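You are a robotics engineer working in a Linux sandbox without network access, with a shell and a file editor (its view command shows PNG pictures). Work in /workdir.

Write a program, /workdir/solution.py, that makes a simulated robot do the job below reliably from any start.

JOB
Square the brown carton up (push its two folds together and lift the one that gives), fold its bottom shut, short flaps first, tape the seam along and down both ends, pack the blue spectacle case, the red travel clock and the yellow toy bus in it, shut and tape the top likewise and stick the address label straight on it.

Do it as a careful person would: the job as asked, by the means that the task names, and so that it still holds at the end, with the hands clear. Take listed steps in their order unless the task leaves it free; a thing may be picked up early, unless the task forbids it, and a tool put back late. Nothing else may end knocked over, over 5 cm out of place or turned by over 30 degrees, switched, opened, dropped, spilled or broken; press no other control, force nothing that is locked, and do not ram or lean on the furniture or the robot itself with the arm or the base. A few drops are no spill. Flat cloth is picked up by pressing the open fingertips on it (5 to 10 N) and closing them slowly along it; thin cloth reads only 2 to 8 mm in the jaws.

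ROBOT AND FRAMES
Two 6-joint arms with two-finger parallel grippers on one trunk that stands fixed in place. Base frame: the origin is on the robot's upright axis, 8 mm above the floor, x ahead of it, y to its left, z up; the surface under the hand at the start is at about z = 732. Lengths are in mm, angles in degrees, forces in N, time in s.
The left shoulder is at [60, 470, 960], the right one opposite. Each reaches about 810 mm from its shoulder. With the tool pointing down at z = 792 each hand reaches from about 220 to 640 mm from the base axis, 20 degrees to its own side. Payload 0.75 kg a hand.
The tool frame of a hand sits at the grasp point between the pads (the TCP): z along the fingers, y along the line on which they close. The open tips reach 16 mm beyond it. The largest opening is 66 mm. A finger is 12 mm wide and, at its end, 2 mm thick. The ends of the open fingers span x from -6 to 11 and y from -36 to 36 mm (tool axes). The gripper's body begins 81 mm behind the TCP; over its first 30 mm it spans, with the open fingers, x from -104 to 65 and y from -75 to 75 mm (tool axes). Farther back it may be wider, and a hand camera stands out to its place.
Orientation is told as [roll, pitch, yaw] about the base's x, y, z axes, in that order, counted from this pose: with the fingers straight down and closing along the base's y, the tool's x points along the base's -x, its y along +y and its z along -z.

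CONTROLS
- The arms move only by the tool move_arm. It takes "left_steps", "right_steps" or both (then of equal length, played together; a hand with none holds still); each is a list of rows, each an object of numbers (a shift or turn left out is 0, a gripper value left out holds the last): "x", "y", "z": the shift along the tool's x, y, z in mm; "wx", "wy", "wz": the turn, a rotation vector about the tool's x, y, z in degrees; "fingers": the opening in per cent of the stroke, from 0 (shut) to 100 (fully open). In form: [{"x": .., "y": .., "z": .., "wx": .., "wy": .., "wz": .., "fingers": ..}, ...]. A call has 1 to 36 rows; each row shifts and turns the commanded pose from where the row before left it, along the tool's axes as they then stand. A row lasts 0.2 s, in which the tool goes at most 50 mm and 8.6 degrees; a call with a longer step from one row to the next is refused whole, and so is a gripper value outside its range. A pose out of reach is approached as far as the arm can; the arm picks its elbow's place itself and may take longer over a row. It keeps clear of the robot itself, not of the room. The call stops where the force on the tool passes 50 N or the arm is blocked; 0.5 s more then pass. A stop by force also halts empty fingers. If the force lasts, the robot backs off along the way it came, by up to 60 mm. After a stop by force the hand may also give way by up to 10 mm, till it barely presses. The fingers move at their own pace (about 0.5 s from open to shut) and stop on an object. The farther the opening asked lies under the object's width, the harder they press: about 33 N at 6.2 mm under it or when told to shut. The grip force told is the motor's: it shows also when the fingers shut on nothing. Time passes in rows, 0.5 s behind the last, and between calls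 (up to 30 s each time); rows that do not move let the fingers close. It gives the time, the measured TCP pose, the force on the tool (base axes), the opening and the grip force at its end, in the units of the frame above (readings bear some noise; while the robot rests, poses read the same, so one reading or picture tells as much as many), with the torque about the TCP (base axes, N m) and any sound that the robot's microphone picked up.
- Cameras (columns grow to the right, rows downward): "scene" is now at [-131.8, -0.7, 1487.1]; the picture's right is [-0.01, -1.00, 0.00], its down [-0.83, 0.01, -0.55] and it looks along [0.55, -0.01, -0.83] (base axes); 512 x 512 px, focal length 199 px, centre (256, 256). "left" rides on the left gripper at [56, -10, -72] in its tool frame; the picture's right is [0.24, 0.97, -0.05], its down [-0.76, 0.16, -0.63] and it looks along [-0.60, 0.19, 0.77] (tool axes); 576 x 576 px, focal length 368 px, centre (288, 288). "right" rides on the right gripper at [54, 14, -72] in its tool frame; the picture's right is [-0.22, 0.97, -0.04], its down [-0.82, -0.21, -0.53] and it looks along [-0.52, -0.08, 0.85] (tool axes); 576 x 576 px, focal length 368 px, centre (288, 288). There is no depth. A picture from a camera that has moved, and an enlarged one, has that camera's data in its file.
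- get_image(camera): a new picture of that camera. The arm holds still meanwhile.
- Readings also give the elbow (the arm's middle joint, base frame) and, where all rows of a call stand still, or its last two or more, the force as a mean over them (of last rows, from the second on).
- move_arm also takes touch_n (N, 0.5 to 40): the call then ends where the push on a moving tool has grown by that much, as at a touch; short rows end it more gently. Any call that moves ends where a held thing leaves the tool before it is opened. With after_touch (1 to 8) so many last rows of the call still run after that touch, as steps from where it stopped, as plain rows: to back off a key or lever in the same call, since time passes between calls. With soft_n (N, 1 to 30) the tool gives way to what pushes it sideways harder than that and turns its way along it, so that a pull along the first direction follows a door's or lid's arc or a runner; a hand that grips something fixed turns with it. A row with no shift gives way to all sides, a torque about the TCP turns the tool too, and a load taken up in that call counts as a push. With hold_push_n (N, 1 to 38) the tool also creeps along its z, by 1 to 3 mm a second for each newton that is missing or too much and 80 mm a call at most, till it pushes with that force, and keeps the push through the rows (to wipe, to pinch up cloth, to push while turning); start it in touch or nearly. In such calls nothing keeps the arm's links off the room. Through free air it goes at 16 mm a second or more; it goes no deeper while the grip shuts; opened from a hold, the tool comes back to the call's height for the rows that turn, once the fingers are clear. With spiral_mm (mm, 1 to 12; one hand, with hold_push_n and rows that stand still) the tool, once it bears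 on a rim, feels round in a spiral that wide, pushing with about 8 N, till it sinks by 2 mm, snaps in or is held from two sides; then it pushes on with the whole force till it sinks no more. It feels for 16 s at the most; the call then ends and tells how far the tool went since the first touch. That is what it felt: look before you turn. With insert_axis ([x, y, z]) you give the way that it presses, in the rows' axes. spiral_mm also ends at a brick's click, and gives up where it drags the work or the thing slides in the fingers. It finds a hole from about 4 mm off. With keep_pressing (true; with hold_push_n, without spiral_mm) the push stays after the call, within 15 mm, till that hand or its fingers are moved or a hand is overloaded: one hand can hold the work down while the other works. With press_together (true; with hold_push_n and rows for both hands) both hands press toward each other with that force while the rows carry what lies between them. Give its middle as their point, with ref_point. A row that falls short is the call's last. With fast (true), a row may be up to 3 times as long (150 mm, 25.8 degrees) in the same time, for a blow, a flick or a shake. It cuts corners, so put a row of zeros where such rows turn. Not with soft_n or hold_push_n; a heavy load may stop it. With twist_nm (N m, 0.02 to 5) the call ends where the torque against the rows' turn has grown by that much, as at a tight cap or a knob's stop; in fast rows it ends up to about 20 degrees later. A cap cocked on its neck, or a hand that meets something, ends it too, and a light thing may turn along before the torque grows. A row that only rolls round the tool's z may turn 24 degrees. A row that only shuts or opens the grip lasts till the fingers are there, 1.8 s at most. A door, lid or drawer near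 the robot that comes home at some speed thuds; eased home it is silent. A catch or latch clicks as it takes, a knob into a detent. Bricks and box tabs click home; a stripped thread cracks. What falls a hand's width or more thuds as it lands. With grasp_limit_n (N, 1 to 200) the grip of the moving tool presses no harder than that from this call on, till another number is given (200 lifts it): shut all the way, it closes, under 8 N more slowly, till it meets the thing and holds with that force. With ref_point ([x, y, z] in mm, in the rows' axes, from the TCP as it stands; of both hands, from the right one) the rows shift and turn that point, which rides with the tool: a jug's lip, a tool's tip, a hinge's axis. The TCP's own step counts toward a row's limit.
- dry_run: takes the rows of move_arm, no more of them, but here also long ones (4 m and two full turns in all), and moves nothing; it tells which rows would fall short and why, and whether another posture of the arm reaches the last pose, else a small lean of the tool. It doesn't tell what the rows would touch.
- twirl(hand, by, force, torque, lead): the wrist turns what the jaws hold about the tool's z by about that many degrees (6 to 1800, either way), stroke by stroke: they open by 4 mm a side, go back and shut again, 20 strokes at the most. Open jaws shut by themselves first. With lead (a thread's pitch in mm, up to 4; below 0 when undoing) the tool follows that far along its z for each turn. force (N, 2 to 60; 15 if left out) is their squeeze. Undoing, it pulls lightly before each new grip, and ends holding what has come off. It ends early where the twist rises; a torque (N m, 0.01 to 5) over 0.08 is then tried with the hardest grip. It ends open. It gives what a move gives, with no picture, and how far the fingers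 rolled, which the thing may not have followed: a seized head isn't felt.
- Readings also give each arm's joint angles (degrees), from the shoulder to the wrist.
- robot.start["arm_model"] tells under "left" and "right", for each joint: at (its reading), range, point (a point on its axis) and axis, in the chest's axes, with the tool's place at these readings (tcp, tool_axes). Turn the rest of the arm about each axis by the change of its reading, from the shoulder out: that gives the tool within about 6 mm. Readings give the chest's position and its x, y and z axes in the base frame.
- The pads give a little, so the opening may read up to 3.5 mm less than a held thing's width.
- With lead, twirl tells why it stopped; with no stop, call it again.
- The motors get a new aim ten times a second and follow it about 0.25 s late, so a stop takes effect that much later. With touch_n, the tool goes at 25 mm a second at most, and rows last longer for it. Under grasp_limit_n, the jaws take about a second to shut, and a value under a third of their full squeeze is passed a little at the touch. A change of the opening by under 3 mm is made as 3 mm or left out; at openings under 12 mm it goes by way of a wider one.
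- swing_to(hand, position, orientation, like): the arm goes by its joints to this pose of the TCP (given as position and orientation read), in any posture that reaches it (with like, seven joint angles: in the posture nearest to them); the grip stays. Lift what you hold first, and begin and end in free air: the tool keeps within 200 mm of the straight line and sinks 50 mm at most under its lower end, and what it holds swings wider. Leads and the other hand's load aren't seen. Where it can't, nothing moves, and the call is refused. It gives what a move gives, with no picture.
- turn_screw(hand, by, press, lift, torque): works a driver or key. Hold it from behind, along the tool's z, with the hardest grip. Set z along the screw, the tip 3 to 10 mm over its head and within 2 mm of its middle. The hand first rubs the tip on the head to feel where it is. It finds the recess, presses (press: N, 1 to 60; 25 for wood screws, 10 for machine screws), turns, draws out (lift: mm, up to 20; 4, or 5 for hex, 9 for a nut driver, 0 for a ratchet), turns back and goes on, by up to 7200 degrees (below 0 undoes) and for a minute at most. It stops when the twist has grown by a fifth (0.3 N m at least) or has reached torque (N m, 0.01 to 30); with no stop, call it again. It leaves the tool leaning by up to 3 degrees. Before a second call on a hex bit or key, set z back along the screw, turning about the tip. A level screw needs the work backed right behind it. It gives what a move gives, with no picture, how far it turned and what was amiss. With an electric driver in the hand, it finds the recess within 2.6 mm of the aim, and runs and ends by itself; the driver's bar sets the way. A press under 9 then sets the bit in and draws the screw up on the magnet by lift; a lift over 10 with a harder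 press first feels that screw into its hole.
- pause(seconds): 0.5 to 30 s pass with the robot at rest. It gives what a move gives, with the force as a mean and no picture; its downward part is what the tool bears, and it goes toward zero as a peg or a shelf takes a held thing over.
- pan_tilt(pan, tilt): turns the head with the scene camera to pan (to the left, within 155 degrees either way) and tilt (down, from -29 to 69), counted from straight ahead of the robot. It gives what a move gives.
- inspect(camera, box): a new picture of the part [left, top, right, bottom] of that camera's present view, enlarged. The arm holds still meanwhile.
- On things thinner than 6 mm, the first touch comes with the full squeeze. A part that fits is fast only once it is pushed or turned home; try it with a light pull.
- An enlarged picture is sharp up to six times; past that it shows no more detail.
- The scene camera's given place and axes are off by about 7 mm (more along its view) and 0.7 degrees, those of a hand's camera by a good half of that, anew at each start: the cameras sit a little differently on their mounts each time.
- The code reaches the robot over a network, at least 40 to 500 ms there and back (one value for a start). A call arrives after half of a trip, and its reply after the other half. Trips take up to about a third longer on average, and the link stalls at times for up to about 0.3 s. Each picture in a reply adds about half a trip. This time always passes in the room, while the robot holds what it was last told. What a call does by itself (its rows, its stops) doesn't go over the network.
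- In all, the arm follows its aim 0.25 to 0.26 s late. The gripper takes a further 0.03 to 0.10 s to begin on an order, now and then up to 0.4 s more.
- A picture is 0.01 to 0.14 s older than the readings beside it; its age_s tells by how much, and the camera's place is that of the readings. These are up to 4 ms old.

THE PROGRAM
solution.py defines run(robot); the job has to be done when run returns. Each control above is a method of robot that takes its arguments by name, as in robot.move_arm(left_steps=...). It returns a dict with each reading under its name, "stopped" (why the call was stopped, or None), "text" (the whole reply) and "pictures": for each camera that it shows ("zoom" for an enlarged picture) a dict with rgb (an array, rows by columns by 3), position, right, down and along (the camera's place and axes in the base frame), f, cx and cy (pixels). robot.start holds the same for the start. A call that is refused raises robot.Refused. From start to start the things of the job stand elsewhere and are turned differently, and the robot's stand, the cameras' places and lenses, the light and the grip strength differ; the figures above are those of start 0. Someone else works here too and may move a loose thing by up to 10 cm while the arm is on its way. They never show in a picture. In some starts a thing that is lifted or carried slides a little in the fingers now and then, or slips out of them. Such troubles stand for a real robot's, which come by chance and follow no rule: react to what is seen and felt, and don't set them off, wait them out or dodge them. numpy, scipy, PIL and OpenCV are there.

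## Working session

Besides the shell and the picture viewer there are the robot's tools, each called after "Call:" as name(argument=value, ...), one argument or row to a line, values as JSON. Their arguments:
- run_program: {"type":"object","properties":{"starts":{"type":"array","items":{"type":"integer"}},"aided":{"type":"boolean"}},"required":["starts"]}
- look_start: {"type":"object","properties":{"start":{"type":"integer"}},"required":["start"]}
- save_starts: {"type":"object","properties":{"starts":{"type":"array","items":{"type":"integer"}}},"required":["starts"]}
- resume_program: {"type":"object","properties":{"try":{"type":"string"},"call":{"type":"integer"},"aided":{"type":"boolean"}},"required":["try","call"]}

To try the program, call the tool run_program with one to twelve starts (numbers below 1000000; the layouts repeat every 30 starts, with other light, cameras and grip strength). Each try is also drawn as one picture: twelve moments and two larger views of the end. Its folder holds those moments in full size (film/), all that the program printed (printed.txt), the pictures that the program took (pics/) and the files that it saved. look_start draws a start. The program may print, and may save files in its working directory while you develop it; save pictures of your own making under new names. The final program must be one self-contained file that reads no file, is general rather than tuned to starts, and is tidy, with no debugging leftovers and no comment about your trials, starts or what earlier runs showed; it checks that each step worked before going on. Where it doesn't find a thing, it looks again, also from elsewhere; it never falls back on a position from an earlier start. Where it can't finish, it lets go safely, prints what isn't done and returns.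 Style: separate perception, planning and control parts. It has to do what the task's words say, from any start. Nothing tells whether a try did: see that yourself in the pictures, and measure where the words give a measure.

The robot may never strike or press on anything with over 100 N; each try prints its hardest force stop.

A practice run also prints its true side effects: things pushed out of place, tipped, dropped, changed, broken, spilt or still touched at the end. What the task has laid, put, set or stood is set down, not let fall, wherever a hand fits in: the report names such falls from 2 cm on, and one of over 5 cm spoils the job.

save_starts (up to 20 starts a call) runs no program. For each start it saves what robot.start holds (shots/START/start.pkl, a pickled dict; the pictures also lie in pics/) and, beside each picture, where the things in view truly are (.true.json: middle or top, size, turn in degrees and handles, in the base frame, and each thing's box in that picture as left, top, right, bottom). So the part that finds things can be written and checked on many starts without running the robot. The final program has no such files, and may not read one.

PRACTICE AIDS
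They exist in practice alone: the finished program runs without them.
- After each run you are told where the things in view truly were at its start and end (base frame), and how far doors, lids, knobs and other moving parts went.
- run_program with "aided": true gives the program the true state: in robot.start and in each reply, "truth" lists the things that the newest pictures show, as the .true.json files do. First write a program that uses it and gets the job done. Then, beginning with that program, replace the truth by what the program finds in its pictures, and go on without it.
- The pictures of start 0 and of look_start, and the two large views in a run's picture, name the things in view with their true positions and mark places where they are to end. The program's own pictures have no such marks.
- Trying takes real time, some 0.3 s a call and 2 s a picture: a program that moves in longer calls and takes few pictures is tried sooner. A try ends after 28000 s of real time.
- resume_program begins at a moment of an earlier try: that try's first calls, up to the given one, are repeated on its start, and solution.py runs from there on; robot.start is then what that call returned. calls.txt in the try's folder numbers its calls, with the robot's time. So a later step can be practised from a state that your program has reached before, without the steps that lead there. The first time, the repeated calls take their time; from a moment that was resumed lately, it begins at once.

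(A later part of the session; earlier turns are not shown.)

```bash
cd /workdir; cat src/r_job.py; cd dev; OMP_NUM_THREADS=1 python3 mont.py 2 700 ../runs/112_start8/p295_is_packed.png $(ls ../runs/112_start1/p*survey.png | tail -2 | head -1)
```

```text
class Taping(Folding):
    """Taping the seam with the gun in the right hand, while the left holds the carton."""

    half_taped = False

    def hold_down(self, planner):
        """Press on the long flaps with the left hand till they lie flat."""
        above, down = planner(self.scene.carton, self.scene.boxes()).needed
        self.travel('left', above.pose, above.width)
        for more in (0, 6, 12):
            self.rig.move(step=8, rest=1, left=down._replace(push=down.push - more * UP))
            if abs(self.arms['left'].shortfall[2]) < 6:
                return
        raise Mishap('the long flaps do not lie flat')

    def press_roller(self, tracks, effort):
        """Roll along some tracks; correct the gun's seat by where the carton is felt, and tell by how much."""
        arm, carton = self.arms['right'], self.scene.carton
        rolled = self.rig.move(step=6, turn=3, right=[track.goal(carton, self.gun_seat, effort) for track in tracks])
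        self.check_hold('right')
        gun, inward = arm.pose @ self.gun_seat.inverse(), tracks[-1].inward(carton)
        sunk, felt = tracks[-1].sunk(carton, gun), tracks[-1].felt(carton, gun)
        log('sunk', round(sunk, 1), f0(felt.at(ROLLER) - arm.pose.at(arm.load.contact)))
        aside = norm(np.cross(arm.shortfall, inward))
        if not rolled or aside > 18 or norm(felt.at(ROLLER) - arm.pose.at(arm.load.contact)) > 55:
            raise Mishap('the roller has left its way')
        self.gun_seat = felt.inverse() @ arm.pose
        return sunk

    def roll_along(self, stretches):
        """Go over a stretch again, and harder, if the roller has hardly borne.

        If no tape is heard to come off, the roller is first looked at and set on anew."""
        for stretch in stretches:
            self.rig.heard.clear()
            sunk, again = self.press_roller(stretch, 1.0), stretch[-2:]
            if 'rip' not in self.rig.heard:
                self.see_gun_seat()
                sunk = self.press_roller([track._replace(off=8) for track in again[::-1]] + again, 1.1)
            for allowed in (4, 14 if stretch[-1].normal else 4):
                if sunk > allowed:
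                    sunk = self.press_roller(again, 1.1)

    def cut_tape(self):
        for track in CUTS:
            if 'snap' not in self.rig.heard[-1:]:
                self.rig.move(step=8, turn=2, right=track.goal(self.scene.carton, self.gun_seat, 0.7))

    @persistent
    def draw_tape(self):
        scene = self.scene
        if self.half_taped:
            self.park('left')
            shapes = [scene.carton._replace(flaps=vec(angle, 90, angle, 90)) for angle in (FOLDED, 90)]
            self.find_carton(scene.carton, ['left'], shear=0, shapes=shapes)
        if not self.has_room(taping_slacks, but=[GUN]):
            if self.gun_is_out:
                self.put_gun_back()
            self.settle(taping_slacks)
        carton = scene.carton
        self.wield_gun()
        self.travel('left', *plan_seam_hold(carton, scene.boxes()).needed[0][:2])
        self.check_unmoved(self.find_carton(carton, ['left'], shear=0).base, carton.base)
        scene.carton, self.half_taped = carton, True
        self.hold_down(plan_seam_hold)
        self.rig.move(step=12, right=[track.goal(carton, self.gun_seat) for track in ONTO_RIGHT_END])
        self.roll_along(UP_AND_OVER)
        scene.carton = carton = carton._replace(flaps=np.full(4, 90.0))
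        self.shift({'left': 30 * UP}, step=10)
        self.hold_down(plan_side_hold)
        self.roll_along(ON_AND_DOWN)
        self.cut_tape()
        self.rig.move(step=16, right=[track.goal(carton, self.gun_seat) for track in BACK_OVER])
        self.shift({'left': 30 * UP}, step=10)
        self.half_taped = False

    def check_tape(self):
        plan = plan_end_view(self.look_over(self.scene.carton), self.scene.boxes())
        if not self.scene.seam_is_taped():
            raise Mishap('the tape has gaps')
        if plan:
            self.travel('right', plan.option, WIDEST)
            if not shows_tape(self.rig.hand_view('right'), self.scene.carton, RIGHT_END):
                raise Mishap('the tape does not reach down the right end')

    @persistent
    def tape_seam(self):
        self.draw_tape()
        self.put_gun_back()
        self.check_tape()


class Packing(Taping):
    """Putting the items in."""

    @persistent
    def pack_item(self, kind):
        scene = self.scene
        self.park(*SIDES)
        if scene.is_packed(kind):
            scene.taken.add(kind)
            return
        self.settle(filling_slacks)
        plan = plan_packing(scene, self.find(kind))
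        if not plan:
            self.put_aside(kind)
            raise Mishap(f'the {kind.name} had to be laid ready')
        thing, lean = plan.option
        grasp = packing_grasp(thing, lean)
        self.pick_up(thing, grasp)
        for _ in range(3):
            planned = scene.carton
            if packing_slack(planned, scene.fixtures(), thing, lean) <= 0:
                self.put_down(thing, thing.pose, grasp)
                raise Mishap('the carton has been moved out of reach')
            high, entering, low, tool = packing_way(planned, thing, lean)
            self.travel('left', high)
            if self.find_carton(planned, shear=0).base.gap(planned.base)[0] < 10 and not self.stood_back:
                break
        self.rig.move(step=12, left=[entering, low])
        self.check_hold('left')
        self.set_down('left', tool, 16)
        self.release('left', min(self.arms['left'].width + 9, WIDEST))
        self.rig.move(step=10, left=[tool.shifted(35 * packed_pose(planned, thing, lean).R[:, 2]), entering, high])
        scene.suppose_under(kind, tool.p)
        self.look_over(planned)
        if not scene.is_packed(kind) and scene.look_for(kind):
            raise Mishap(f'the {kind.name} is not in the carton')
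        scene.taken.add(kind)

    def pack(self):
        for kind in ITEMS:
            self.pack_item(kind)


class Labelling(Packing):
    """Sticking the label on: the left hand lays it down, the right one presses it."""

    @persistent
    def take_label(self):
        self.look_over(self.scene.carton)
        self.find(LABEL)
        grip = plan_label(self.scene, self.settle(labelling_slacks), self.scene.boxes()).needed
        near, before, *onto, peeled, lifted = grip.taking(self.scene)
        self.travel('left', near, 30)
        if self.scene.is_gone(LABEL):
            raise Mishap('the label is not where it was')
        self.rig.move(step=6, left=[before, *onto])
        self.rig.grip(left=0)
        self.rig.move(step=6, left=[peeled, lifted])
        return grip

    def bring_label(self, grip):
        """Carry the label to above its place on the carton; gives that place."""
        for _ in range(3):
            carton, boxes = self.scene.carton, self.scene.boxes()
            if min(laying_slack(carton, boxes, grip), plan_smoothing(carton, boxes).slack) <= 0:
                raise Trouble('the carton has been moved out of reach')
            self.arms['left'].load = HELD_LABEL
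            self.travel('left', grip.laying(carton.rim @ LABEL_PLACE)[0])
            self.arms['left'].load = NO_LOAD
            if self.find_carton(carton, ['right'], shear=0).base.gap(carton.base)[0] < 10:
                break
        return self.scene.carton.rim @ LABEL_PLACE

    @persistent
    def lay_label(self):
        """Lay the label on the carton, anew if it lies askew; gives the poses by which the hand lets go of it."""
        grip = self.take_label()
        aim = place = self.bring_label(grip)
        for tries_left in (2, 1, 0):
            self.rig.move(step=5, left=grip.laying(aim))
            seen = self.from_elsewhere(lambda: self.scene.look_at_label(place))
            if seen and (abs(seen.yaw - place.yaw) < 3 or not tries_left):
                return grip.leaving(aim)
            self.rig.move(step=5, left=grip.laying(aim)[::-1])
            if not seen:
                raise Mishap('the label has not come along')
            aim = place @ seen.inverse() @ aim

    def dab(self, spots, width, stay=False):
        """Press both right fingertips on the label at some spots along it."""
        carton = self.scene.carton
        axes = plan_smoothing(carton, self.scene.boxes()).needed
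        goals = [Goal(tip_pose((carton.rim @ LABEL_PLACE).at((x, 0, height)), axes), width, -force * UP)
                 for x in spots for height, force in ((9, 0), (0, 0), (0, 10), (0, 10), (0, 10), (0, 0), (9, 0))]
        if norm(self.arms['right'].tip - goals[0].pose.p) > 60:
            self.travel('right', goals[0].pose.shifted(40 * UP), width)
        self.rig.move(step=8, right=goals[:-2] if stay else goals)

    def stick_label(self):
        leaving = self.lay_label()
        self.dab((40, 14, -8), 44, stay=True)
        self.rig.grip(left=9)
        self.rig.move(step=4, left=leaving)
        self.shift({'right': 9 * UP}, step=8)
        self.dab(steps(48, 16), 54)
        self.dab(-steps(48, 16), 18)
        self.withdraw('right', 60)
        place = self.look_over(self.scene.carton).rim @ LABEL_PLACE
        seen = self.from_elsewhere(lambda: self.scene.look_at_label(place))
        if not seen or abs(seen.yaw - place.yaw) > 5:
            raise Trouble('the label does not lie straight on the carton')
```

View /workdir/tmp/m.png

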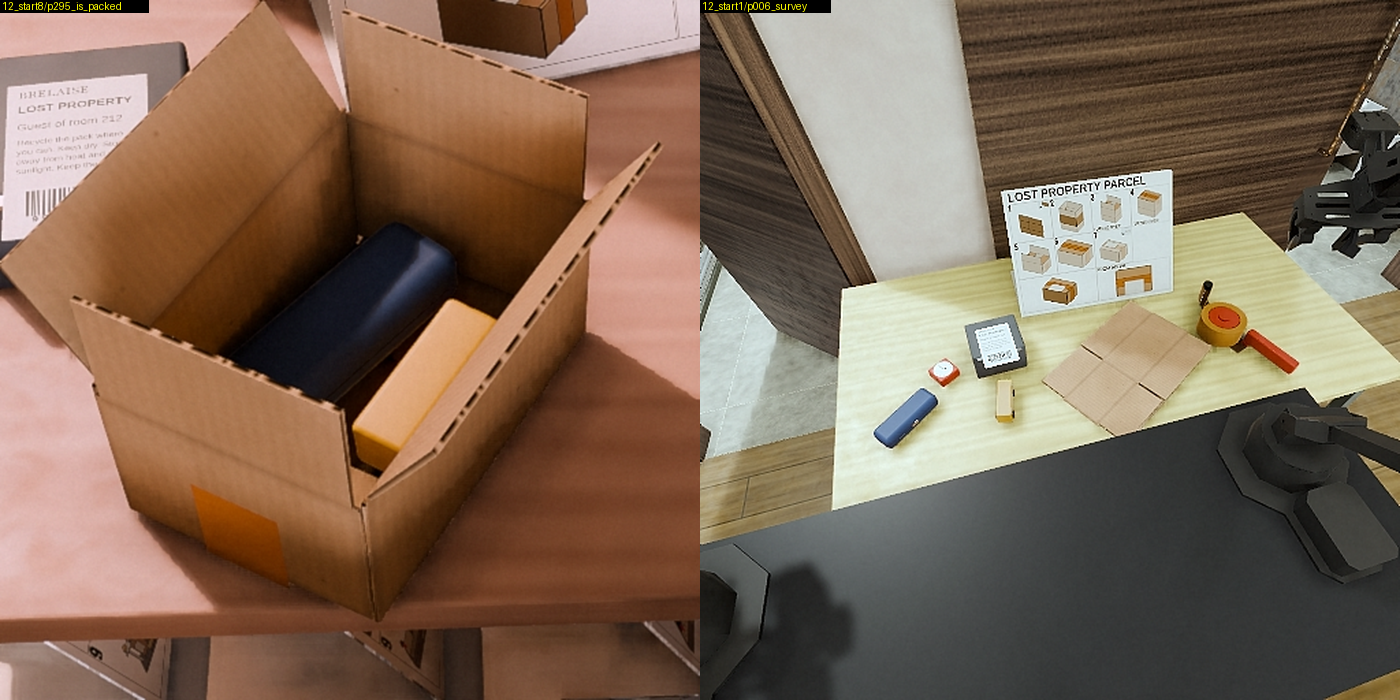

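```bash
cd /workdir; for d in runs/1[01]*; do l=$(grep -h '^packed' $d/log.txt | sed 's/packed //' | tr -d ' ' | tr '\n' ' '); [ -n "$l" ] && echo $(basename $d) $l; done; cat dev/inside.py; cat src/k_plan_pack.py | head -60
```

```text
103_start19 [0,0,0] [732,0,0] [730,0,0] [704,0,185] [706,0,180] [426,200,344]
103_start23 [0,0,0] [741,0,0] [738,0,0] [706,0,109] [707,0,110] [423,219,318]
103_start24 [0,0,0] [822,0,65] [823,0,56] [818,0,68] [394,242,309]
103_start27 [0,0,1] [335,0,594] [335,0,593] [333,0,591] [128,260,475]
103_start28 [0,0,0] [692,0,17] [695,0,19] [630,0,387] [632,0,377] [324,188,443]
103_start9 [0,0,0] [749,0,12] [751,0,11] [734,0,389] [735,0,389] [452,177,405]
112_start17 [709,0,0] [707,0,182] [326,243,163]
112_start18 [714,0,0] [707,0,236] [373,170,261]
112_start24 [763,0,1] [730,0,27] [347,241,202]
112_start27 [428,0,0] [523,0,274] [156,252,178]
112_start29 [678,0,0] [656,0,292] [393,222,330]
112_start5 [780,0,0] [756,0,52] [522,219,275]
112_start8 [618,0,11] [536,0,33]
from cp import *
for run in sys.argv[1:]:
    T={}; done=False
    for f in sorted(glob.glob(f'/workdir/runs/{run}/p*_*.pkl')):
        t=pickle.load(open(f,'rb'))['truth']; T.update(t)
        if 'is_packed' in f: done=True
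        g=lambda n:np.array(T[n]['centre'])
        if done and 'blue spectacle case' in t and 'brown carton' in t:
            mid=(g('brown carton')+g('brown carton back wall'))/2; F=upright(*mid[:2],mid[2]-47,T['brown carton']['yaw'])
            s=' '.join(f"{n.split()[-1]}{f0(F.local(g(n)))} y{wrap(T[n]['yaw']-F.yaw-90,180):.0f} t{T[n].get('tilt')}" for n in ('blue spectacle case','yellow toy bus','red travel clock'))+' '+str([round(T.get(f'brown carton {k} top flap',{}).get('now',0)) for k in ('left','right')])
            if s!=globals().get('last'): print(run,f.split('/')[-1][:4],s.replace(', ',','))
            last=s
    print([T[n]['size'] for n in ('blue spectacle case','yellow toy bus','red travel clock')])
# ======================================================================================
# Planning: packing and labelling
# ======================================================================================

# Each item's place across the carton and over the table, and the cant that lets the hand past the walls.
# The case and the bus lie side by side, the clock on both of them.
PACKED = {CASE: (21, 18, 8), BUS: (-36, 12, -14), CLOCK: (-6, 46, 0)}
PACKING_LEANS = (20, 24, 28, 31)


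def packing_places(thing, lean):
    """How far right of the carton's middle the leaning hand has room, and the item is to lie.

    The case goes right up to the end wall, out of the left flap's way."""
    hand = max(1.7 * lean - 31, 8)
    return hand, LENGTH / 2 - thing.size[0] / 2 if thing.kind is CASE else hand


def packed_pose(carton, thing, lean):
    """Where an item is let go. The hand is wider than the carton, and would wedge if it sank below the rim."""
    y, z, cant = PACKED[thing.kind]
    z += 0.8 * (lean - PACKING_LEANS[0]) * bool(cant)
    return carton.base @ Pose(vec(packing_places(thing, lean)[1], y, z), rot_x(cant))


def packing_grasp(thing, lean):
    return item_grasp(thing, lean).shifted(np.subtract(*packing_places(thing, lean)) * EX)


def packing_way(carton, thing, lean):
    """The left hand's poses from above the flaps down to an item's place."""
    tool = packed_pose(carton, thing, lean) @ packing_grasp(thing, lean)
    inside = tool.shifted(-12 * (thing.kind is CASE) * carton.base.R[:, 0])
    return [raised('left', inside, 195), raised('left', inside, 120), inside.shifted(30 * UP), tool]


def packing_slack(carton, boxes, thing, lean):
    return Room('left', boxes).slack(packing_way(carton, thing, lean)[2:])


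def plan_packing(scene, thing):
    """The item, turned as the left hand is to take it, and the hand's lean."""
    room = room_for_item(scene, thing)

    def slacks(option):
        yield not is_under_label(scene, thing)
        yield room.slack(from_above(option[0].pose @ packing_grasp(*option)), 6)
        yield packing_slack(scene.carton, scene.fixtures(), *option)

    return best_of(((alike, lean) for lean in PACKING_LEANS for alike in thing.turns()), least(slacks))


def while_packing(scene, site):
    return scene.imagined(site._replace(flaps=vec(SPREAD, 0, SPREAD, 0)))


def hemmed_in(scene, site):
    """The items that can be moved now, but could not be picked up with the open carton at a site."""
    then = while_packing(scene, site)
    return [thing.kind for thing in scene.lying(ITEMS) if not plan_item_grasp(then, thing)
```

```bash
cd /workdir; sed -n 1,75p src/c_picture.py; grep -n "def load_pic" -A14 dev/lib.py
```

```text
# ======================================================================================
# Perception: pictures and calibration
# ======================================================================================

class Picture:
    """An image with its camera: x to the right, y down, z along the view."""

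    def __init__(self, rgb, camera, focal, centre):
        self.rgb, self.camera, self.focal, self.centre = rgb, camera, focal, centre
        self.hidden = None

    @classmethod
    def from_reply(cls, data):
        axes = Rotation.from_matrix(np.column_stack([data['right'], data['down'], data['along']]))
        camera = Pose(np.asarray(data['position'], float), axes.as_matrix())
        return cls(np.ascontiguousarray(data['rgb']), camera, data['f'], vec(data['cx'], data['cy']) - 0.5)

    def corrected(self, error):
        camera = Pose(self.camera.p + error[:3], from_rotvec(error[3:6]) @ self.camera.R)
        return Picture(self.rgb, camera, self.focal, self.centre)

    def project(self, points):
        local = self.camera.local(points)
        return self.centre + self.focal * local[..., :2] / np.maximum(local[..., 2:], 1.0)

    def on_level(self, pixels, height):
        """Where the rays through pixels meet a level plane."""
        flat = (np.asarray(pixels, float) - self.centre) / self.focal
        rays = np.concatenate([flat, np.ones_like(flat[..., :1])], -1) @ self.camera.R.T
        return self.camera.p + rays * (height - self.camera.p[2]) / rays[..., 2:]

    def scale(self, point):
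        """Pixels per mm at a point."""
        return self.focal / self.camera.local(point)[2]

    def holds(self, pixels, border=2):
        limit = vec(*self.rgb.shape[1::-1]) - 1 - border
        return np.all((pixels >= border) & (pixels <= limit), -1)

    def cover(self, solids, grow=0):
        """The mask of what convex solids, each given by its corners, cover in the picture."""
        mask = np.zeros(self.rgb.shape[:2], np.uint8)
        for corners in solids:
            pixels = np.clip(self.project(corners), -1e4, 1e4)[self.camera.local(corners)[:, 2] > 10]
            if len(pixels):
                cv2.fillConvexPoly(mask, cv2.convexHull(np.round(pixels * 8).astype(np.int32)), 1, shift=3)
        return grown(mask, grow)


def grown(mask, pixels):
    """A mask widened, or for a negative number narrowed, by some pixels."""
    size = 2 * int(round(abs(pixels))) + 1
    change = cv2.dilate if pixels > 0 else cv2.erode
    return change(mask.astype(np.uint8), cv2.getStructuringElement(cv2.MORPH_ELLIPSE, (size, size))) > 0


def sample(image, pixels):
    """An image's values at fractional pixels."""
    flat = np.asarray(pixels, np.float32).reshape(-1, 2)
    padded = np.resize(flat, (len(flat) // 4096 + 1, min(len(flat) + 1, 4096), 2))
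    values = cv2.remap(np.asarray(image, np.float32), padded, None, cv2.INTER_LINEAR, borderMode=cv2.BORDER_REPLICATE)
    return values.reshape(-1, *image.shape[2:])[:len(flat)].reshape(np.shape(pixels)[:-1] + image.shape[2:])


def grid(*ranges):
    return np.stack(np.meshgrid(*ranges, indexing='ij'), -1).reshape(-1, len(ranges))


def steps(reach, step):
    """Values from -reach to reach."""
    count = int(round(reach / step))
    return np.arange(-count, count + 1) * float(step)


def finger_outline(picture, tool, width):
18:def load_pic(path,errors=None):
19-    d=pickle.load(open(path[:-4]+'.pkl','rb')); p=Picture(np.array(Image.open(path[:-4]+'.png')),Pose(*d['cam']),d['f'],d['c'])
20-    if errors is not None: p=p.corrected(errors)
21-    p.hidden=np.zeros(p.rgb.shape[:2],bool) if d['hidden'] is None else np.unpackbits(d['hidden']).reshape(p.rgb.shape[:2])>0; p.d=d
22-    return p
23-def f0(v): return np.round(np.asarray(v, float)).astype(int).tolist()
24-def crop(p,c,half,n=400,im=None):
25-    u=p.project(c); h=half*p.scale(vec(*c)); M=np.array([[n/2/h,0,n/2-u[0]*n/2/h],[0,n/2/h,n/2-u[1]*n/2/h]]); return cv2.warpAffine(p.rgb if im is None else im,M,(n,n),flags=cv2.INTER_CUBIC)
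26-def layout(s):
27-    from maps import tr
28-    T=tr(s%30)
29-    for f in glob.glob(f'/workdir/runs/047_start{s%30}/p00[6-9]*.pkl'): T.update(pickle.load(open(f,'rb'))['truth'])
30-    return T
31-def errors47(s): return np.array(eval([l for l in open(f'/workdir/runs/047_start{s}/log.txt') if l.startswith('[')][-1]))
32-def draw(im,p,lines,col=(0,255,0),k=1):
```

```bash
cd /workdir; python3 - <<'E'
import glob,re
for f in sorted(glob.glob('runs/*/log.txt')):
    L=[l.strip() for l in open(f) if l.startswith('found') or not (l.startswith('fits') or 'view look<' in l)]
    for a,b in zip(L,L[1:]):
        if a.startswith('found') and b.startswith('found') and 'None' in b and 'None' not in a and a.split()[1]==b.split()[1] and '112_start15' not in f: print(f,a)
E
bash dev/s.sh 112_start20 shut_bottom | head -60
```

```text
runs/078_start0/log.txt found tape gun ([501, -484, 810], 138, np.float64(0.97))
runs/078_start0/log.txt found tape gun ([492, -498, 810], 138, np.float64(0.98))
runs/078_start0/log.txt found tape gun ([483, -519, 810], 132, np.float64(0.97))
runs/078_start0/log.txt found tape gun ([476, -527, 810], 133, np.float64(0.99))
runs/078_start0/log.txt found tape gun ([472, -533, 810], 133, np.float64(0.95))
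runs/078_start0/log.txt found tape gun ([462, -543, 810], 132, np.float64(0.97))
runs/078_start0/log.txt found tape gun ([458, -549, 810], 127, np.float64(0.94))
runs/078_start0/log.txt found tape gun ([451, -560, 810], 126, np.float64(0.93))
runs/078_start0/log.txt found tape gun ([445, -567, 810], 126, np.float64(0.94))
runs/078_start0/log.txt found tape gun ([438, -576, 810], 125, np.float64(0.93))
runs/084_start22/log.txt found spectacle case ([201, 353, 758], -90, np.float64(0.83))
runs/112_start8/log.txt found toy bus ([253, -361, 754], -102, np.float64(0.82))
runs/112_start8/log.txt found toy bus ([253, -358, 754], -103, np.float64(0.83))
runs/112_start8/log.txt found toy bus ([254, -355, 754], -102, np.float64(0.83))
## 112_start20
== shut_bottom done #219 t=472
#220 t=472 view look<look_for [386,-185,868] -36 90
fits [np.float64(1.12),np.float64(0.85),None,None]
found tape gun ([610,-525,775],-56,np.float64(1.12))
#222 t=485 view is_gone<straddle [386,-185,868] -36 90
there 0.31 368
#223 straddle R [571,-509,767] sf[1,0,-1] F[0,0,0] w54
#224 grasp R [571,-508,766] sf[1,0,0] F[-1,0,2] w22
#225 take_gun R [572,-508,818] sf[1,-1,-2] F[0,-1,-5] w22
#227 t=497 view look_at_gun<see_gun_seat [386,-185,868] -36 90
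gun [7,0.1,2.4,0,17.2,0.5] 1.08
#230 t=507 view [386,-185,868] -36 90
  carton q=0.28 len=2552 [387,-182,868] yaw -35.7 corner 88 [45,89,51,90]
#232 hold_down L [394,-96,924] sf[1,-3,-2] F[-2,0,14] w64
#233 draw_tape R [580,-217,1039] sf[0,0,-2] F[5,2,-3] w22
#234 !! move_arm  ['heard: rip']
#234 press_roller R [568,-207,1056] sf[5,-6,-2] F[0,-4,-5] w23
sunk 7.2 [6,-4,-1]
#235 !! move_arm  ['heard: rip']
#235 press_roller R [570,-209,1052] sf[1,-3,2] F[2,-5,-6] w23
sunk 1.9 [7,-5,-2]
#236 !! move_arm  ['heard: rip']
#236 press_roller R [570,-209,1081] sf[1,-2,1] F[1,-5,-6] w23
sunk 0.1 [7,-5,-2]
#237 !! move_arm  ['heard: rip,rip,rip']
#237 press_roller R [510,-170,1107] sf[-1,4,5] F[4,0,4] w22
sunk 1.5 [8,-5,1]
#238 !! move_arm  ['heard: rip']
#238 press_roller R [472,-141,1108] sf[-2,4,4] F[3,2,5] w22
sunk -0.3 [8,-5,1]
#239 draw_tape L [397,-97,954] sf[-2,-2,-2] F[1,0,-2] w66
#241 hold_down L [437,-74,922] sf[7,0,0] F[2,0,14] w0
#242 !! move_arm  ['heard: rip,rip,rip']
#242 press_roller R [396,-86,1112] sf[-2,3,0] F[2,0,6] w22
sunk -4.1 [7,-5,-1]
#243 !! move_arm  ['heard: rip,rip,rip']
#243 press_roller R [318,-28,1102] sf[-4,4,2] F[1,-2,5] w22
sunk -2.8 [7,-5,-2]
#244 press_roller R [252,25,1020] sf[-16,7,-1] F[-2,2,-2] w22
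sunk 18.7 [-8,6,-11]
#245 t=552 view look_at_gun<see_gun_seat [386,-185,868] -36 90
gun [2.8,-0.4,4,0.3,16.2,-4] 0.86
#246 !! move_arm  ['heard: rip,rip']
#246 press_roller R [248,24,1016] sf[-5,3,-2] F[-7,5,-2] w24
sunk 5.2 [-4,3,-4]
#247 !! move_arm  ['heard: rip']
#247 press_roller R [249,24,1015] sf[-4,2,0] F[-7,5,-2] w25
sunk 4 [-7,5,-7]
#248 press_roller R [247,25,990] sf[-2,0,0] F[-7,6,-3] w25
sunk -0.3 [-7,5,-6]
#249 t=564 view look_at_gun<see_gun_seat [386,-185,868] -36 90
gun [3,-0.8,8,2.2,15,-11.5] 0.83
#250 !! move_arm  ['heard: rip']
#250 press_roller R [242,31,991] sf[5,-2,-1] F[-11,7,-3] w26
sunk -6.3 [5,-4,4]
#251 !! move_arm  ['heard: snap']
#251 cut_tape R [280,6,1027] sf[2,-2,-6] F[-5,6,-3] w26
#252 draw_tape R [603,-230,1127] sf[0,2,-1] F[-4,-2,-7] w24
#253 draw_tape L [439,-77,954] sf[5,4,-2] F[0,-1,-1] w0
```

```bash
cd /workdir; bash dev/s.sh 112_start20 shut_bottom | sed -n '61,140p'; cat src/o_gun.py
```

```text
#254 !! move_arm stopped in row 9 (right hand): the held thing left the tool; the commanded pose is now the measured one []
#255 release R [625,-385,987] sf[-1,0,-4] F[1,0,-1] w0
#256 release R [625,-384,987] sf[-1,-1,-5] F[0,0,-1] w66
PRINT Once more,since the right hand has missed or lost what it was to hold.
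#261 t=602 view look<look_for  [386,-183,868] -36 90
fits [None,None,None,None]
found tape gun None
#262 t=602 view look<look_for  [386,-183,868] -36 90
fits [None,None,None,None]
found tape gun None
#263 t=602 view look<look_for  [386,-183,868] -36 90
fits [None,None,None,None]
found tape gun None
#264 t=602 view look<look_for  [386,-183,868] -36 90
fits [None,None,None,None]
found tape gun None
#268 t=616 view look<look_for  [386,-183,868] -36 90
fits [None,None,None,None]
found tape gun None
#269 t=616 view look<look_for  [386,-183,868] -36 90
fits [None,None,None,None]
found tape gun None
#273 t=625 view look<look_for  [386,-183,868] -36 90
fits [None,None,None,None]
found tape gun None
#274 t=625 view look<look_for  [386,-183,868] -36 90
fits [None,None,None,None]
found tape gun None
#279 hand view
fits [None,None,None,None]
found tape gun None
#281 hand view
fits [None,None,None,None]
found tape gun None
#283 hand view
fits [None,None,None,None]
found tape gun None
#285 hand view
fits [None,None,None,None]
found tape gun None
<run_path>.Trouble: the tape gun is nowhere to be seen

PRINT FAILED tape_bottom #285 Trouble('the tape gun is nowhere to be seen')
# ======================================================================================
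# The job
# ======================================================================================

class GunHandling(Worker):
    """Taking the tape gun in the right hand, and putting it back."""

    gun_home, gun_is_out = None, False      # where the gun belongs, and whether it has been taken from there
    gun_taken = gun_seat = None             # the tool's pose in the gun's frame: as taken, and as last seen or felt

    def gun_is_home(self):
        gun, home = self.scene.things[GUN], self.gun_home
        return home and norm(gun.middle - home.middle) < 28 and gun.pose.gap(home.pose)[1] < 16

    def take_gun(self, grasp):
        gun = self.scene.things[GUN]
        self.straddle('right', GUN, gun_way(gun, grasp)[0], min(gun.kind.handle_width + 28, WIDEST))
        self.grasp('right', GUN, gun_load(grasp), gun.kind.handle_width)
        if not (self.gun_is_out or self.gun_is_home()):
            self.gun_home = gun
        self.gun_is_out, self.gun_taken, self.gun_seat = True, grasp, grasp
        self.shift({'right': 50 * UP}, step=20)
        self.check_hold('right')

    def lay_gun(self, goal):
        tool, *away = gun_way(goal, self.gun_taken)
        self.travel('right', tool.shifted(50 * UP))
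        self.set_down('right', tool, 11)
        self.release('right', min(self.arms['right'].width + 32, WIDEST))
        self.scene.things[GUN] = goal
        self.rig.move(step=15, right=away)

    def move_gun(self, plan):
        """Lay the gun elsewhere by a plan. If there is none, slide it to where it can be grasped."""
        if plan:
            grasp, goal = plan.option
            self.take_gun(grasp)
            return self.lay_gun(goal)
        pull = plan_gun_pull(self.scene, self.scene.things[GUN])
        if not pull:
            raise Trouble('the tape gun is out of reach')
        moved, way = pull.option
        self.drag({'right': way})
        self.scene.things[GUN] = moved

    def find_gun(self):
        """Find the gun. If it has fallen on another side than its plate, turn it back by one side."""
        self.park('left')
        scene, gun = self.scene, self.find(GUN)
        if gun.kind is GUN:
            return gun
        way = plan_toppling(scene, gun).option
        if way:
            self.travel('right', way[0], 0)
            self.rig.move(step=8, touch_n=15, right=way)
            scene.things[GUN] = toppled(gun)
        else:
            kind = GUN_TIPPED if gun.kind is GUN_ON_FACE else gun.kind
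            self.move_gun(plan_gun_rest(scene, carrying_grasps(scene, gun), kind,
                                        lambda moved: plan_toppling(scene, moved).slack))
        raise Mishap('the tape gun had to be turned over')

    @persistent
    def lay_gun_aside(self, spot):
        """Have the gun lie well away from a spot, till it is needed."""
        def slack(gun):
            return Blocks(gun.boxes()).gaps(spot[None]).min() / 50 - 2.8

        gun = self.find_gun()
        if not self.gun_is_out or slack(gun) < -0.4:
            self.move_gun(plan_gun_rest(self.scene, carrying_grasps(self.scene, gun), GUN, slack))
            self.find_gun()

    def see_gun_seat(self):
        arm = self.arms['right']
        gun = self.scene.look_at_gun(arm.pose @ gun_grasp().inverse())
        if gun:
            self.gun_seat = gun.inverse() @ arm.pose
            arm.load = gun_load(self.gun_seat)
        return gun

    @persistent
    def wield_gun(self):
        """Hold the gun upright beside the carton and see how it sits in the jaws."""
        scene, was_held = self.scene, 'right' in self.held
        if not was_held:
            gun = self.find_gun()
            plan = plan_gun_grasp(scene, gun)
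            if not plan:
                grasps = carrying_grasps(scene, gun)
                self.move_gun(plan_gun_rest(scene, grasps, GUN, lambda moved: gun_slack(scene, moved, gun_grasp()))
                              or plan_gun_rest(scene, grasps))
                raise Mishap('the tape gun had to be laid ready')
            self.take_gun(plan.option)
            self.pass_halt()
        self.travel('right', BESIDE_RIGHT_END.goal(scene.carton, self.gun_seat).pose)
        seen = self.from_elsewhere(self.see_gun_seat)
        slid = self.gun_seat.gap(self.gun_taken)[0] > (12 if was_held else 22)
        drooped = taping_slack(scene.carton, scene.boxes(), self.gun_seat) <= 0
        if not seen or slid or drooped:
            scene.gun_droops |= drooped
            self.put_gun_down()
            raise Mishap('the tape gun has turned in the jaws')

    def pass_halt(self):
        halt = plan_gun_halt(self.scene, self.gun_seat)
        if halt:
            self.travel('right', halt.option)

    def put_gun_down(self):
        if 'right' in self.held:
            grasps = [self.gun_taken]
            plan = plan_gun_move(self.scene, grasps, self.gun_home) or plan_gun_rest(self.scene, grasps)
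            if not plan:
                raise Trouble('there is no place for the tape gun')
            self.pass_halt()
            self.lay_gun(plan.option[1])

    @persistent
    def put_gun_back(self):
        self.put_gun_down()
        scene, gun = self.scene, self.find_gun()
        if not self.gun_is_home():
            grasps, homing = (carrying_grasps(scene, each) for each in (gun, self.gun_home))
            self.move_gun(plan_gun_move(scene, grasps, self.gun_home)
                          or plan_gun_rest(scene, grasps, GUN, lambda moved: plan_gun_move(scene, homing, moved).slack)
                          or plan_gun_rest(scene, grasps))
            raise Mishap('the tape gun was not at its place')
        self.gun_is_out = False
```

```bash
cd /workdir/dev; OMP_NUM_THREADS=1 python3 mont.py 2 640 ../runs/112_start20/p262_look.png ../runs/112_start20/p279_hand.png; python3 - <<'E'
import pickle
for n in ('p261_look','p279_hand'):
    print(pickle.load(open(f'/workdir/runs/112_start20/{n}.pkl','rb'))['truth'].get('tape gun'))
E
ls ../runs/112_start20 | grep -v '^p\|^cp'; cat ../src/l_plan_gun.py
```

```text
None
None
calls.txt
film
film.png
log.txt
solution.py
# ======================================================================================
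# Planning: picking the tape gun up and laying it down
# ======================================================================================

def gun_way(gun, grasp):
    """The right hand's poses at a resting gun: on the handle, off it, and above it."""
    tool = gun.pose @ gun.kind.rest @ grasp
    off = tool @ upright(0, 0, -55 * (gun.kind is GUN_TIPPED), 0)
    return [tool, off, off.shifted(70 * UP)]


def gun_slack(scene, gun, grasp):
    """How well the right hand can pick the gun up where it rests, or lay it down there."""
    room = Room('right', scene.boxes(but=[GUN]) + [scene.carton.box, scene.top()], 54)
    return 1.5 * room.slack(gun_way(gun, grasp)[::2])


def plan_gun_grasp(scene, gun):
    """A grasp with which the gun can be picked up and led along the seam; a little askew where the wrist needs it."""
    def slacks(grasp):
        yield gun_slack(scene, gun, grasp)
        yield 2 * taping_slack(scene.carton, scene.boxes(but=[GUN]), grasp)

    return best_of((Pose(GUN_GRIP, rot_z(turn) @ rot_x(cant) @ gun_grasp(lean).R)
                    for lean, turn, cant in around(GUN_LEANS, either_way(12, 4), either_way(8, 8))), least(slacks))


def carrying_grasps(scene, gun):
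    """All grasps with which the gun can be picked up where it rests, the best first."""
    grasps, roll = [], Blocks(gun.boxes()[:2])
    rest, backs = gun.kind.rest, (30,) if gun.kind is GUN_ON_FACE else (0, 30)
    for lean, back, spin, turn in around((20, 10, 30, 0, -20, 45, -40), backs, (180, 0), either_way(8, 8)):
        grasp = rest.inverse() @ Pose(rest.at(GUN_GRIP - back * EX), rot_z(turn) @ tool_axes(0, lean, spin))
        if roll.gaps(gun_way(gun, grasp)[0].at(hand_points(54))).min() > 2 and gun_slack(scene, gun, grasp) > 0:
            grasps.append(grasp)
    return sorted(grasps, key=lambda grasp: gun_slack(scene, gun, grasp) < 0.5)


def plan_gun_move(scene, grasps, goal):
    """The one of some grasps with which the gun can be laid down as a goal has it, and that goal."""
    return best_of(((grasp, goal) for grasp in grasps), lambda move: gun_slack(scene, goal, move[0]))


def plan_gun_rest(scene, grasps, kind=GUN, further=lambda gun: 1.0):
    """The same for a free place in the open, where the gun rests on some side and has slack for what is to follow."""
    blocks = Blocks(scene.boxes(but=[GUN]) + [scene.carton.box])
    points = Thing(kind, upright(0, 0, 0, 0), np.ones(3), 0).outline()

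    def slacks(gun):
        yield scene.edge_distance(gun.pose.at(points)).min() / 30
        yield blocks.gaps(gun.pose.at(points)).min() / 25 - 0.6
        yield plan_gun_move(scene, grasps, gun).slack
        yield further(gun)

    places = (upright(400 + x, y - 560, scene.table, 40 + yaw) @ upright(-GUN_GRIP[0], 0, 0, 0)
              for x, y, yaw in around(either_way(120, 40), either_way(150, 50), either_way(180, 20)))
    rest = best_of((Thing(kind, place, np.ones(3), 0) for place in places), least(slacks))
    return rest and plan_gun_move(scene, grasps, rest.option)


def toppled(gun):
    """Where a gun that stands on edge comes to lie when it is pushed over onto its plate."""
    rest, half_width = gun.kind.rest, 42 if gun.kind is GUN_ON_ROLLER else 82
    return Thing(GUN, gun.pose @ upright(0, -half_width * np.sign(rest.R[1, 2]), 0, 0), np.ones(3), 0)


def plan_toppling(scene, gun):
    """The right hand's poses for that push. It is high on the roll and rises with it, or the gun would slide."""
    if gun.kind is GUN_ON_FACE or least(functools.partial(resting_slacks, scene, gap=10))(toppled(gun)) <= 0:
        return Choice(None, 0.0)
    hub = (gun.pose @ gun.kind.rest @ upright(*HUB, 0)).shifted(28 * UP)
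    push = unit(toppled(gun).pose.p - gun.pose.p) + 0.55 * UP
    return plan_drag('right', hub.shifted(-28 * push), hub.shifted(65 * push), scene.boxes(but=[GUN]) + [scene.carton.box])


def plan_gun_pull(scene, gun):
    """Where the gun, lying flat beyond the right hand's grasp, is to be slid by its roll."""
    return plan_pull(scene, gun, 'right', lambda moved: len(carrying_grasps(scene, moved)) / 6)
```

View /workdir/tmp/m.png

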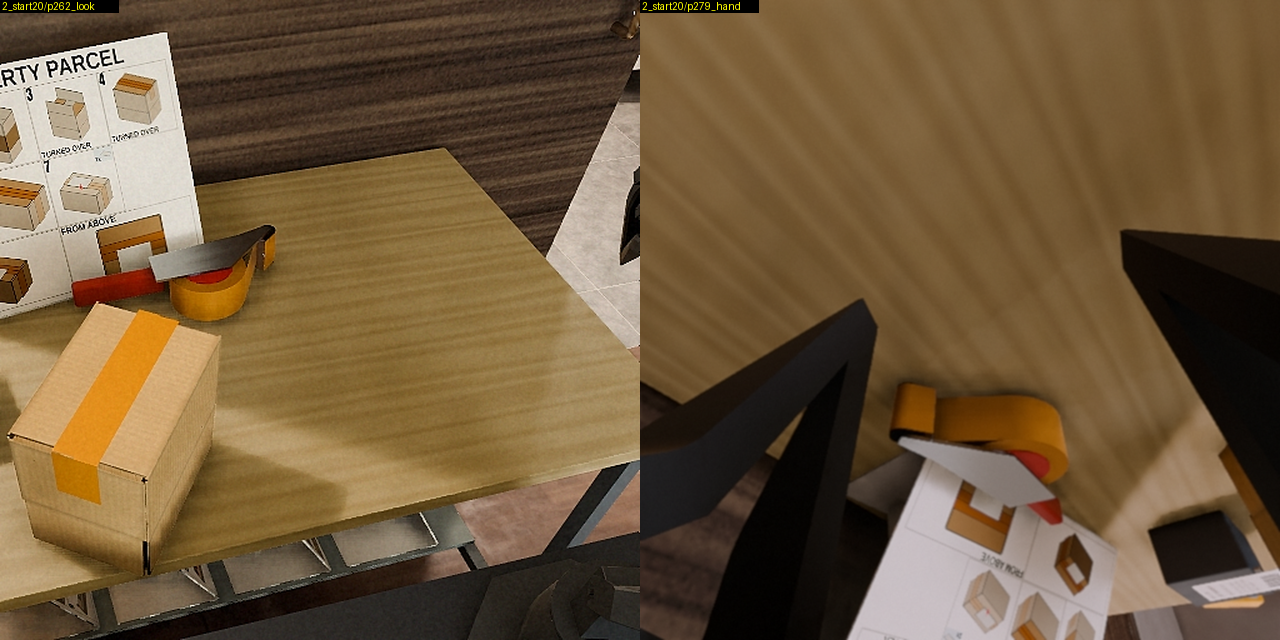

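```bash
cd /workdir; cat > tmp/e.py <<'E'
import sys; sys.path.insert(0,'/workdir/dev')
from sub import *
sub('g_','''        """A finder that is blind to the things other than the one sought."""
        others = set(self.things) - self.taken - {TABLE, sought}
        finder.ignore([solid for other in others for solid in self.solids(other)])
''','''        """A finder that is blind to the things that could be taken for the one sought."""
        others = set(self.things) - self.taken - {sought, sought not in ITEMS and TABLE, sought is GUN and LEAFLET}
        finder.ignore([solid for other in others for solid in self.solids(other)])
''')
sub('g_','''    def solids(self, kind):
        return self''','''    def solids(self, kind):
        """Of the table, only its front edge."""
        if kind is TABLE:
            return [self.things[TABLE].pose.at(grid(TABLE.low[:1], steps(TABLE.high[1], 50), (0, -40)))]
        return self''')
sub('g_','''        return (look(320) or found) and (look(60) or self.things[kind])
''','''        found = (look(320) or found) and (look(60) or kind not in ITEMS and self.things[kind])
        self.things[kind] = found or was
        return found
''')
E
python3 tmp/e.py; cd dev; cat > ../tmp/t.py <<'E'
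import sys; sys.path.insert(0,'/workdir/dev')
from cp import *
lib.log=print
j=load_job('112_start20',261); sc=j.scene
p=load_pic('/workdir/runs/112_start20/p262_look.png')
g=sc.find_in(p,GUN,sc.things[GUN].middle,320)
print(GUNS.index(g.kind),f0(g.pose.p),g.pose.yaw,f0(sc.things[LEAFLET].pose.p),sc.things[LEAFLET].pose.yaw)
print(len(carrying_grasps(sc,g)))
pl=plan_gun_pull(sc,g); print(pl.slack, pl.option and f0(pl.option[0].pose.p))
j=load_job('112_start15',291); sc=j.scene
for n in (292,310,316): print(sc.find_in(load_pic(f'/workdir/runs/112_start15/p{n}_look.png'),BUS,vec(400,0,750),320))
E
OMP_NUM_THREADS=1 python3 ../tmp/t.py; sed -n '/^def resting_slacks/,/^def plan_peek/p' ../src/i_plan_steps.py;  sed -n '/^def plan_drag/,/^def /p' ../src/i_plan_steps.py
```

```text
fits [None, np.float64(1.17), np.float64(0.93), None]
found tape gun ([742, -277, 776], -89, np.float64(1.17))
1 [762, -123, 748] -88.64999999999999 [759, -135, 748] 2.2
0
1.0 [583, -188, 748]
fits [None]
found toy bus None
None
fits [None]
found toy bus None
None
fits [None]
found toy bus None
None
def resting_slacks(scene, thing, gap):
    """What has to hold for a thing to lie on the table, apart from the rest and in view."""
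    blocks, points = Blocks(scene.boxes(but=[thing.key]) + [scene.carton.box]), thing.outline()
    yield scene.edge_distance(points).min() / 30 - 0.5
    yield blocks.gaps(points).min() / gap - 0.6
    yield blocks.hide(EYE, points).mean() < 0.2


def plan_aside(scene, thing, then=None):
    """A grasp for the left hand, and a place for the item that is away from the work and free, also in a later scene."""
    grasp = plan_item_grasp(scene, thing)
    if not grasp:
        return grasp
    room, later = room_for_item(scene, thing), room_for_item(then or scene, thing)

    def slacks(moved):
        yield from resting_slacks(scene, moved, 25)
        yield room.slack(from_above(moved.pose @ grasp.option))
        yield max(later.slack(from_above(alike.pose @ item_grasp(thing, 25))) for alike in moved.turns())

    places = sorted(scene.places((380, 300), 200, 25), key=lambda place: norm(place[:2] - (360, 330)))
    moved = best_of((thing._replace(pose=upright(*place, thing.pose.yaw + turn))
                     for place in places for turn in either_way(75, 25)), least(slacks))
    return moved and Choice((grasp.option, moved.option.pose), min(grasp.slack, moved.slack))


def plan_pull(scene, thing, side='left', graspable=None):
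    """Where a thing that cannot be picked up is to be slid, and a hand's poses for that."""
    boxes, part = scene.boxes(but=[thing.key]) + [scene.carton.box], thing.boxes()[0]
    blocks, points = Blocks(boxes), thing.outline()
    top = part.pose @ upright(*(part.low + part.high)[:2] / 2, part.high[2], 0)
    needed = np.minimum(blocks.gaps(points) - 2, 10)

    def slacks(shift):
        yield from resting_slacks(scene, thing._replace(pose=thing.pose.shifted(shift)), 15)
        yield all((blocks.gaps(points + share * shift) >= needed).all() for share in (0.2, 0.4, 0.6, 0.8))
        yield plan_drag(side, top, top.shifted(shift), boxes).slack
        short = thing._replace(pose=thing.pose.shifted(shift - 12 * unit(shift)))
        yield graspable(short) if graspable else plan_item_grasp(scene, short).slack

    shift = best_of((rot_z(way) @ EX * far for far in (60, 100, 140, 190) for way in range(0, 360, 20)), least(slacks))
    return shift and shift._replace(option=(thing._replace(pose=thing.pose.shifted(shift.option)),
                                            plan_drag(side, top, top.shifted(shift.option), boxes).option))


def plan_drag(side, start, end, boxes):
    """Poses for a hand that comes down on something, slides it from frame to frame under its fingertips and rises."""
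    radial = heading((start.p + end.p) / 2 - Kinematics(side).shoulder)
    spots = [start.p + 30 * UP, *np.linspace(start.p, end.p, 4), end.p + 25 * UP]
    return Room(side, boxes, 0).choose([tip_pose(spot, tool_axes(radial - SIDES[side] * turn, lean, roll)) for spot in spots]
                                       for lean, turn, roll in around((20, 30, 10, 40, 50), (30, 0, -30), (0, 60, -60)))


def item_grasp(thing, lean, cant=0.0):
```

```bash
cd /workdir; bash dev/l.sh 112_start25 stand_up | head -70; bash dev/l.sh 112_start25 | grep -B6 'stand_up done'; cat src/y_main.py
```

```text
## 112_start25
== stand_up done #208 t=417
#212 t=440 view bw=107 lw=73 rw=73 [312,-141,858] -42 90
  carton q=0.27 len=3170 [317,-143,856] yaw -42 corner 73 [-1,1,-1,-1]
#213 push_through L [281,-12,949] sf[4,-1,-1] F[0,0,1] w0 R [478,-187,944] sf[1,-1,4] F[0,0,0] w0
#214 push_through L [294,-19,950] sf[0,-2,-1] F[-1,3,0] w0 R [470,-179,952] sf[0,0,-2] F[4,1,0] w0
#215 push_through L [294,-20,941] sf[0,-1,-1] F[1,0,1] w0 R [470,-179,943] sf[1,-1,-3] F[2,1,1] w0
#216 push_through L [305,-38,939] sf[7,0,0] F[-6,7,1] w0 R [459,-171,941] sf[-7,8,-2] F[8,-2,1] w0
#217 push_through L [305,-38,939] sf[7,1,0] F[-6,8,0] w0 R [457,-172,942] sf[-5,9,-2] F[5,-3,0] w0
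#218 push_through L [305,-38,939] sf[7,1,0] F[-5,7,0] w0 R [457,-171,941] sf[-5,7,-2] F[7,-2,0] w0
#219 push_through L [303,-31,928] sf[3,-1,-2] F[-1,0,4] w45 R [456,-166,927] sf[2,-3,-2] F[0,-2,5] w45
#220 push_through L [302,-29,917] sf[3,-2,-4] F[-1,1,3] w65 R [456,-167,914] sf[3,-3,-1] F[2,-1,13] w66
#221 push_through L [298,-31,899] sf[10,-3,1] F[-7,6,7] w64 R [460,-168,913] sf[-3,1,-13] F[0,-1,21] w66
#222 push_through L [301,-37,893] sf[6,4,-25] F[-10,15,27] w64 R [475,-161,911] sf[-18,-6,-43] F[3,-2,44] w64
#223 push_through L [301,-37,892] sf[5,5,-24] F[-4,6,17] w65 R [475,-161,911] sf[-16,-9,-43] F[0,0,42] w64
#224 bend_flaps L [303,-31,873] sf[2,0,-4] F[0,0,1] w19 R [484,-176,908] sf[-26,7,-40] F[4,-4,32] w19
#225 bend_flaps L [299,-32,874] sf[6,0,-5] F[-4,4,6] w65 R [475,-163,912] sf[-16,-7,-43] F[1,-1,42] w64
#226 bend_flaps L [311,-37,977] sf[0,0,-1] F[-1,0,-1] w66 R [452,-165,978] sf[0,1,-3] F[0,1,-1] w66
#229 t=470 view  [357,-188,858] -36 90
  carton q=0.31 len=3564 [363,-189,856] yaw -35.8 corner 83.5 [-1,47,-4,8]
#232 t=485 view bbf=-4 bw=97 lbf=10 lw=83 rbf=46 rw=83 [357,-188,858] -36 90
  carton q=0.29 len=2781 [362,-189,856] yaw -35.8 corner 83.5 [-1,47,-4,8]
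#233 push_through L [306,-55,947] sf[4,0,1] F[0,0,1] w0 R [517,-212,892] sf[-1,0,-1] F[0,0,0] w0
#234 push_through L [319,-62,949] sf[0,0,0] F[-1,3,0] w0 R [502,-200,894] sf[-1,-1,-3] F[4,1,0] w0
#235 push_through L [319,-60,940] sf[-1,-1,0] F[0,-1,1] w0 R [501,-200,894] sf[-1,-1,-3] F[4,1,0] w0
#236 push_through L [334,-75,939] sf[4,-1,0] F[-5,6,1] w0 R [500,-199,894] sf[1,-1,-2] F[6,-2,0] w0
#237 push_through L [342,-87,934] sf[8,2,-3] F[-6,7,4] w0 R [501,-201,894] sf[-1,1,-3] F[7,0,0] w0
#238 push_through L [348,-92,927] sf[8,3,-6] F[-5,6,8] w0 R [502,-202,894] sf[-1,1,-3] F[6,0,-1] w0
#239 push_through L [355,-93,914] sf[4,2,-5] F[-2,2,7] w0 R [503,-203,894] sf[-2,3,-3] F[4,1,0] w0
#240 push_through L [357,-93,902] sf[3,2,-2] F[-1,0,7] w0 R [502,-203,894] sf[-2,2,-3] F[5,2,0] w0
#241 push_through L [356,-90,897] sf[1,0,3] F[2,-4,3] w0 R [501,-201,895] sf[-1,1,-3] F[3,2,1] w0
#242 bend_flaps L [364,-92,984] sf[0,-2,0] F[-2,5,-1] w0 R [512,-216,977] sf[1,0,-4] F[-4,-1,-1] w0
#245 t=510 view rbf=46 [367,-198,858] -36 90
  carton q=0.28 len=3431 [373,-200,856] yaw -35.5 corner 86.1 [-1,29,-4,42]
  File "solution.py",line 3474,in run
  File "solution.py",line 2365,in attempts
  File "solution.py",line 3116,in fold_shut
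  File "solution.py",line 3095,in fold_short_flaps
  File "solution.py",line 2365,in attempts
  File "solution.py",line 3081,in pinch_short_flaps
  File "solution.py",line 3072,in fold_singly
  File "solution.py",line 3054,in bend_flaps
  File "solution.py",line 1266,in needed
<run_path>.Cramped: there is no room for the hands

PRINT FAILED shut_bottom #245 Cramped('there is no room for the hands')
#203 set_down R [438,-67,941] sf[0,0,-7] F[4,4,4] w2
#204 release R [438,-67,941] sf[0,0,-7] F[2,4,5] w2
#205 release R [437,-68,938] sf[1,1,-4] F[3,3,1] w39
#206 withdraw R [437,-68,991] sf[1,0,3] F[-1,-1,-2] w39
#208 t=417 view  [312,-141,858] -42 90
  carton q=0.29 len=3816 [317,-142,856] yaw -42 corner 73 [-1,1,-1,-1]
== stand_up done #208 t=417
class Job(Labelling):
    """The steps of the job in their order."""

    STEPS = [('get_ready', 'finding the things'),
             ('square_up', 'squaring the carton up'),
             ('stand_up', 'standing it up'),
             ('shut_bottom', 'folding its bottom shut'),
             ('tape_bottom', 'taping the bottom'),
             ('turn_over', 'turning it over'),
             ('spread_flaps', 'spreading its top flaps'),
             ('pack', 'packing the spectacle case, the toy bus and the travel clock'),
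             ('shut_top', 'folding the top shut'),
             ('tape_top', 'taping the top'),
             ('stick_label', 'sticking the address label on')]

    shut_top = shut_bottom = Folding.fold_shut
    tape_top = tape_bottom = Taping.tape_seam

    def lower_loads(self):
        for side in list(self.held):
            arm = self.arms[side]
            self.rig.move(step=5, touch_n=8, **{side: arm.aim.shifted((self.scene.table - arm.tip[2]) * UP)})
            self.release(side, min(arm.width + 12, WIDEST))
            self.withdraw(side, 80)

    def let_go(self):
        """Put down what the hands hold and take them clear, as far as that can be done."""
        parking = [functools.partial(self.park, side) for side in SIDES]
        for action in [self.back_off, self.put_gun_down, self.lower_loads, self.back_off, *parking]:
            with contextlib.suppress(Trouble, self.rig.robot.Refused):
                action()


def run(robot):
    job = Job(robot)
    for done, (step, _) in enumerate(Job.STEPS):
        try:
            getattr(job, step)()
        except (Trouble, robot.Refused) as trouble:
            if done:
                job.let_go()
            print(f'Stopped, since {trouble}. Not done: ' + '; '.join(text for _, text in Job.STEPS[done:]) + '.')
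            return
    print('The parcel is packed, taped and labelled.')
```

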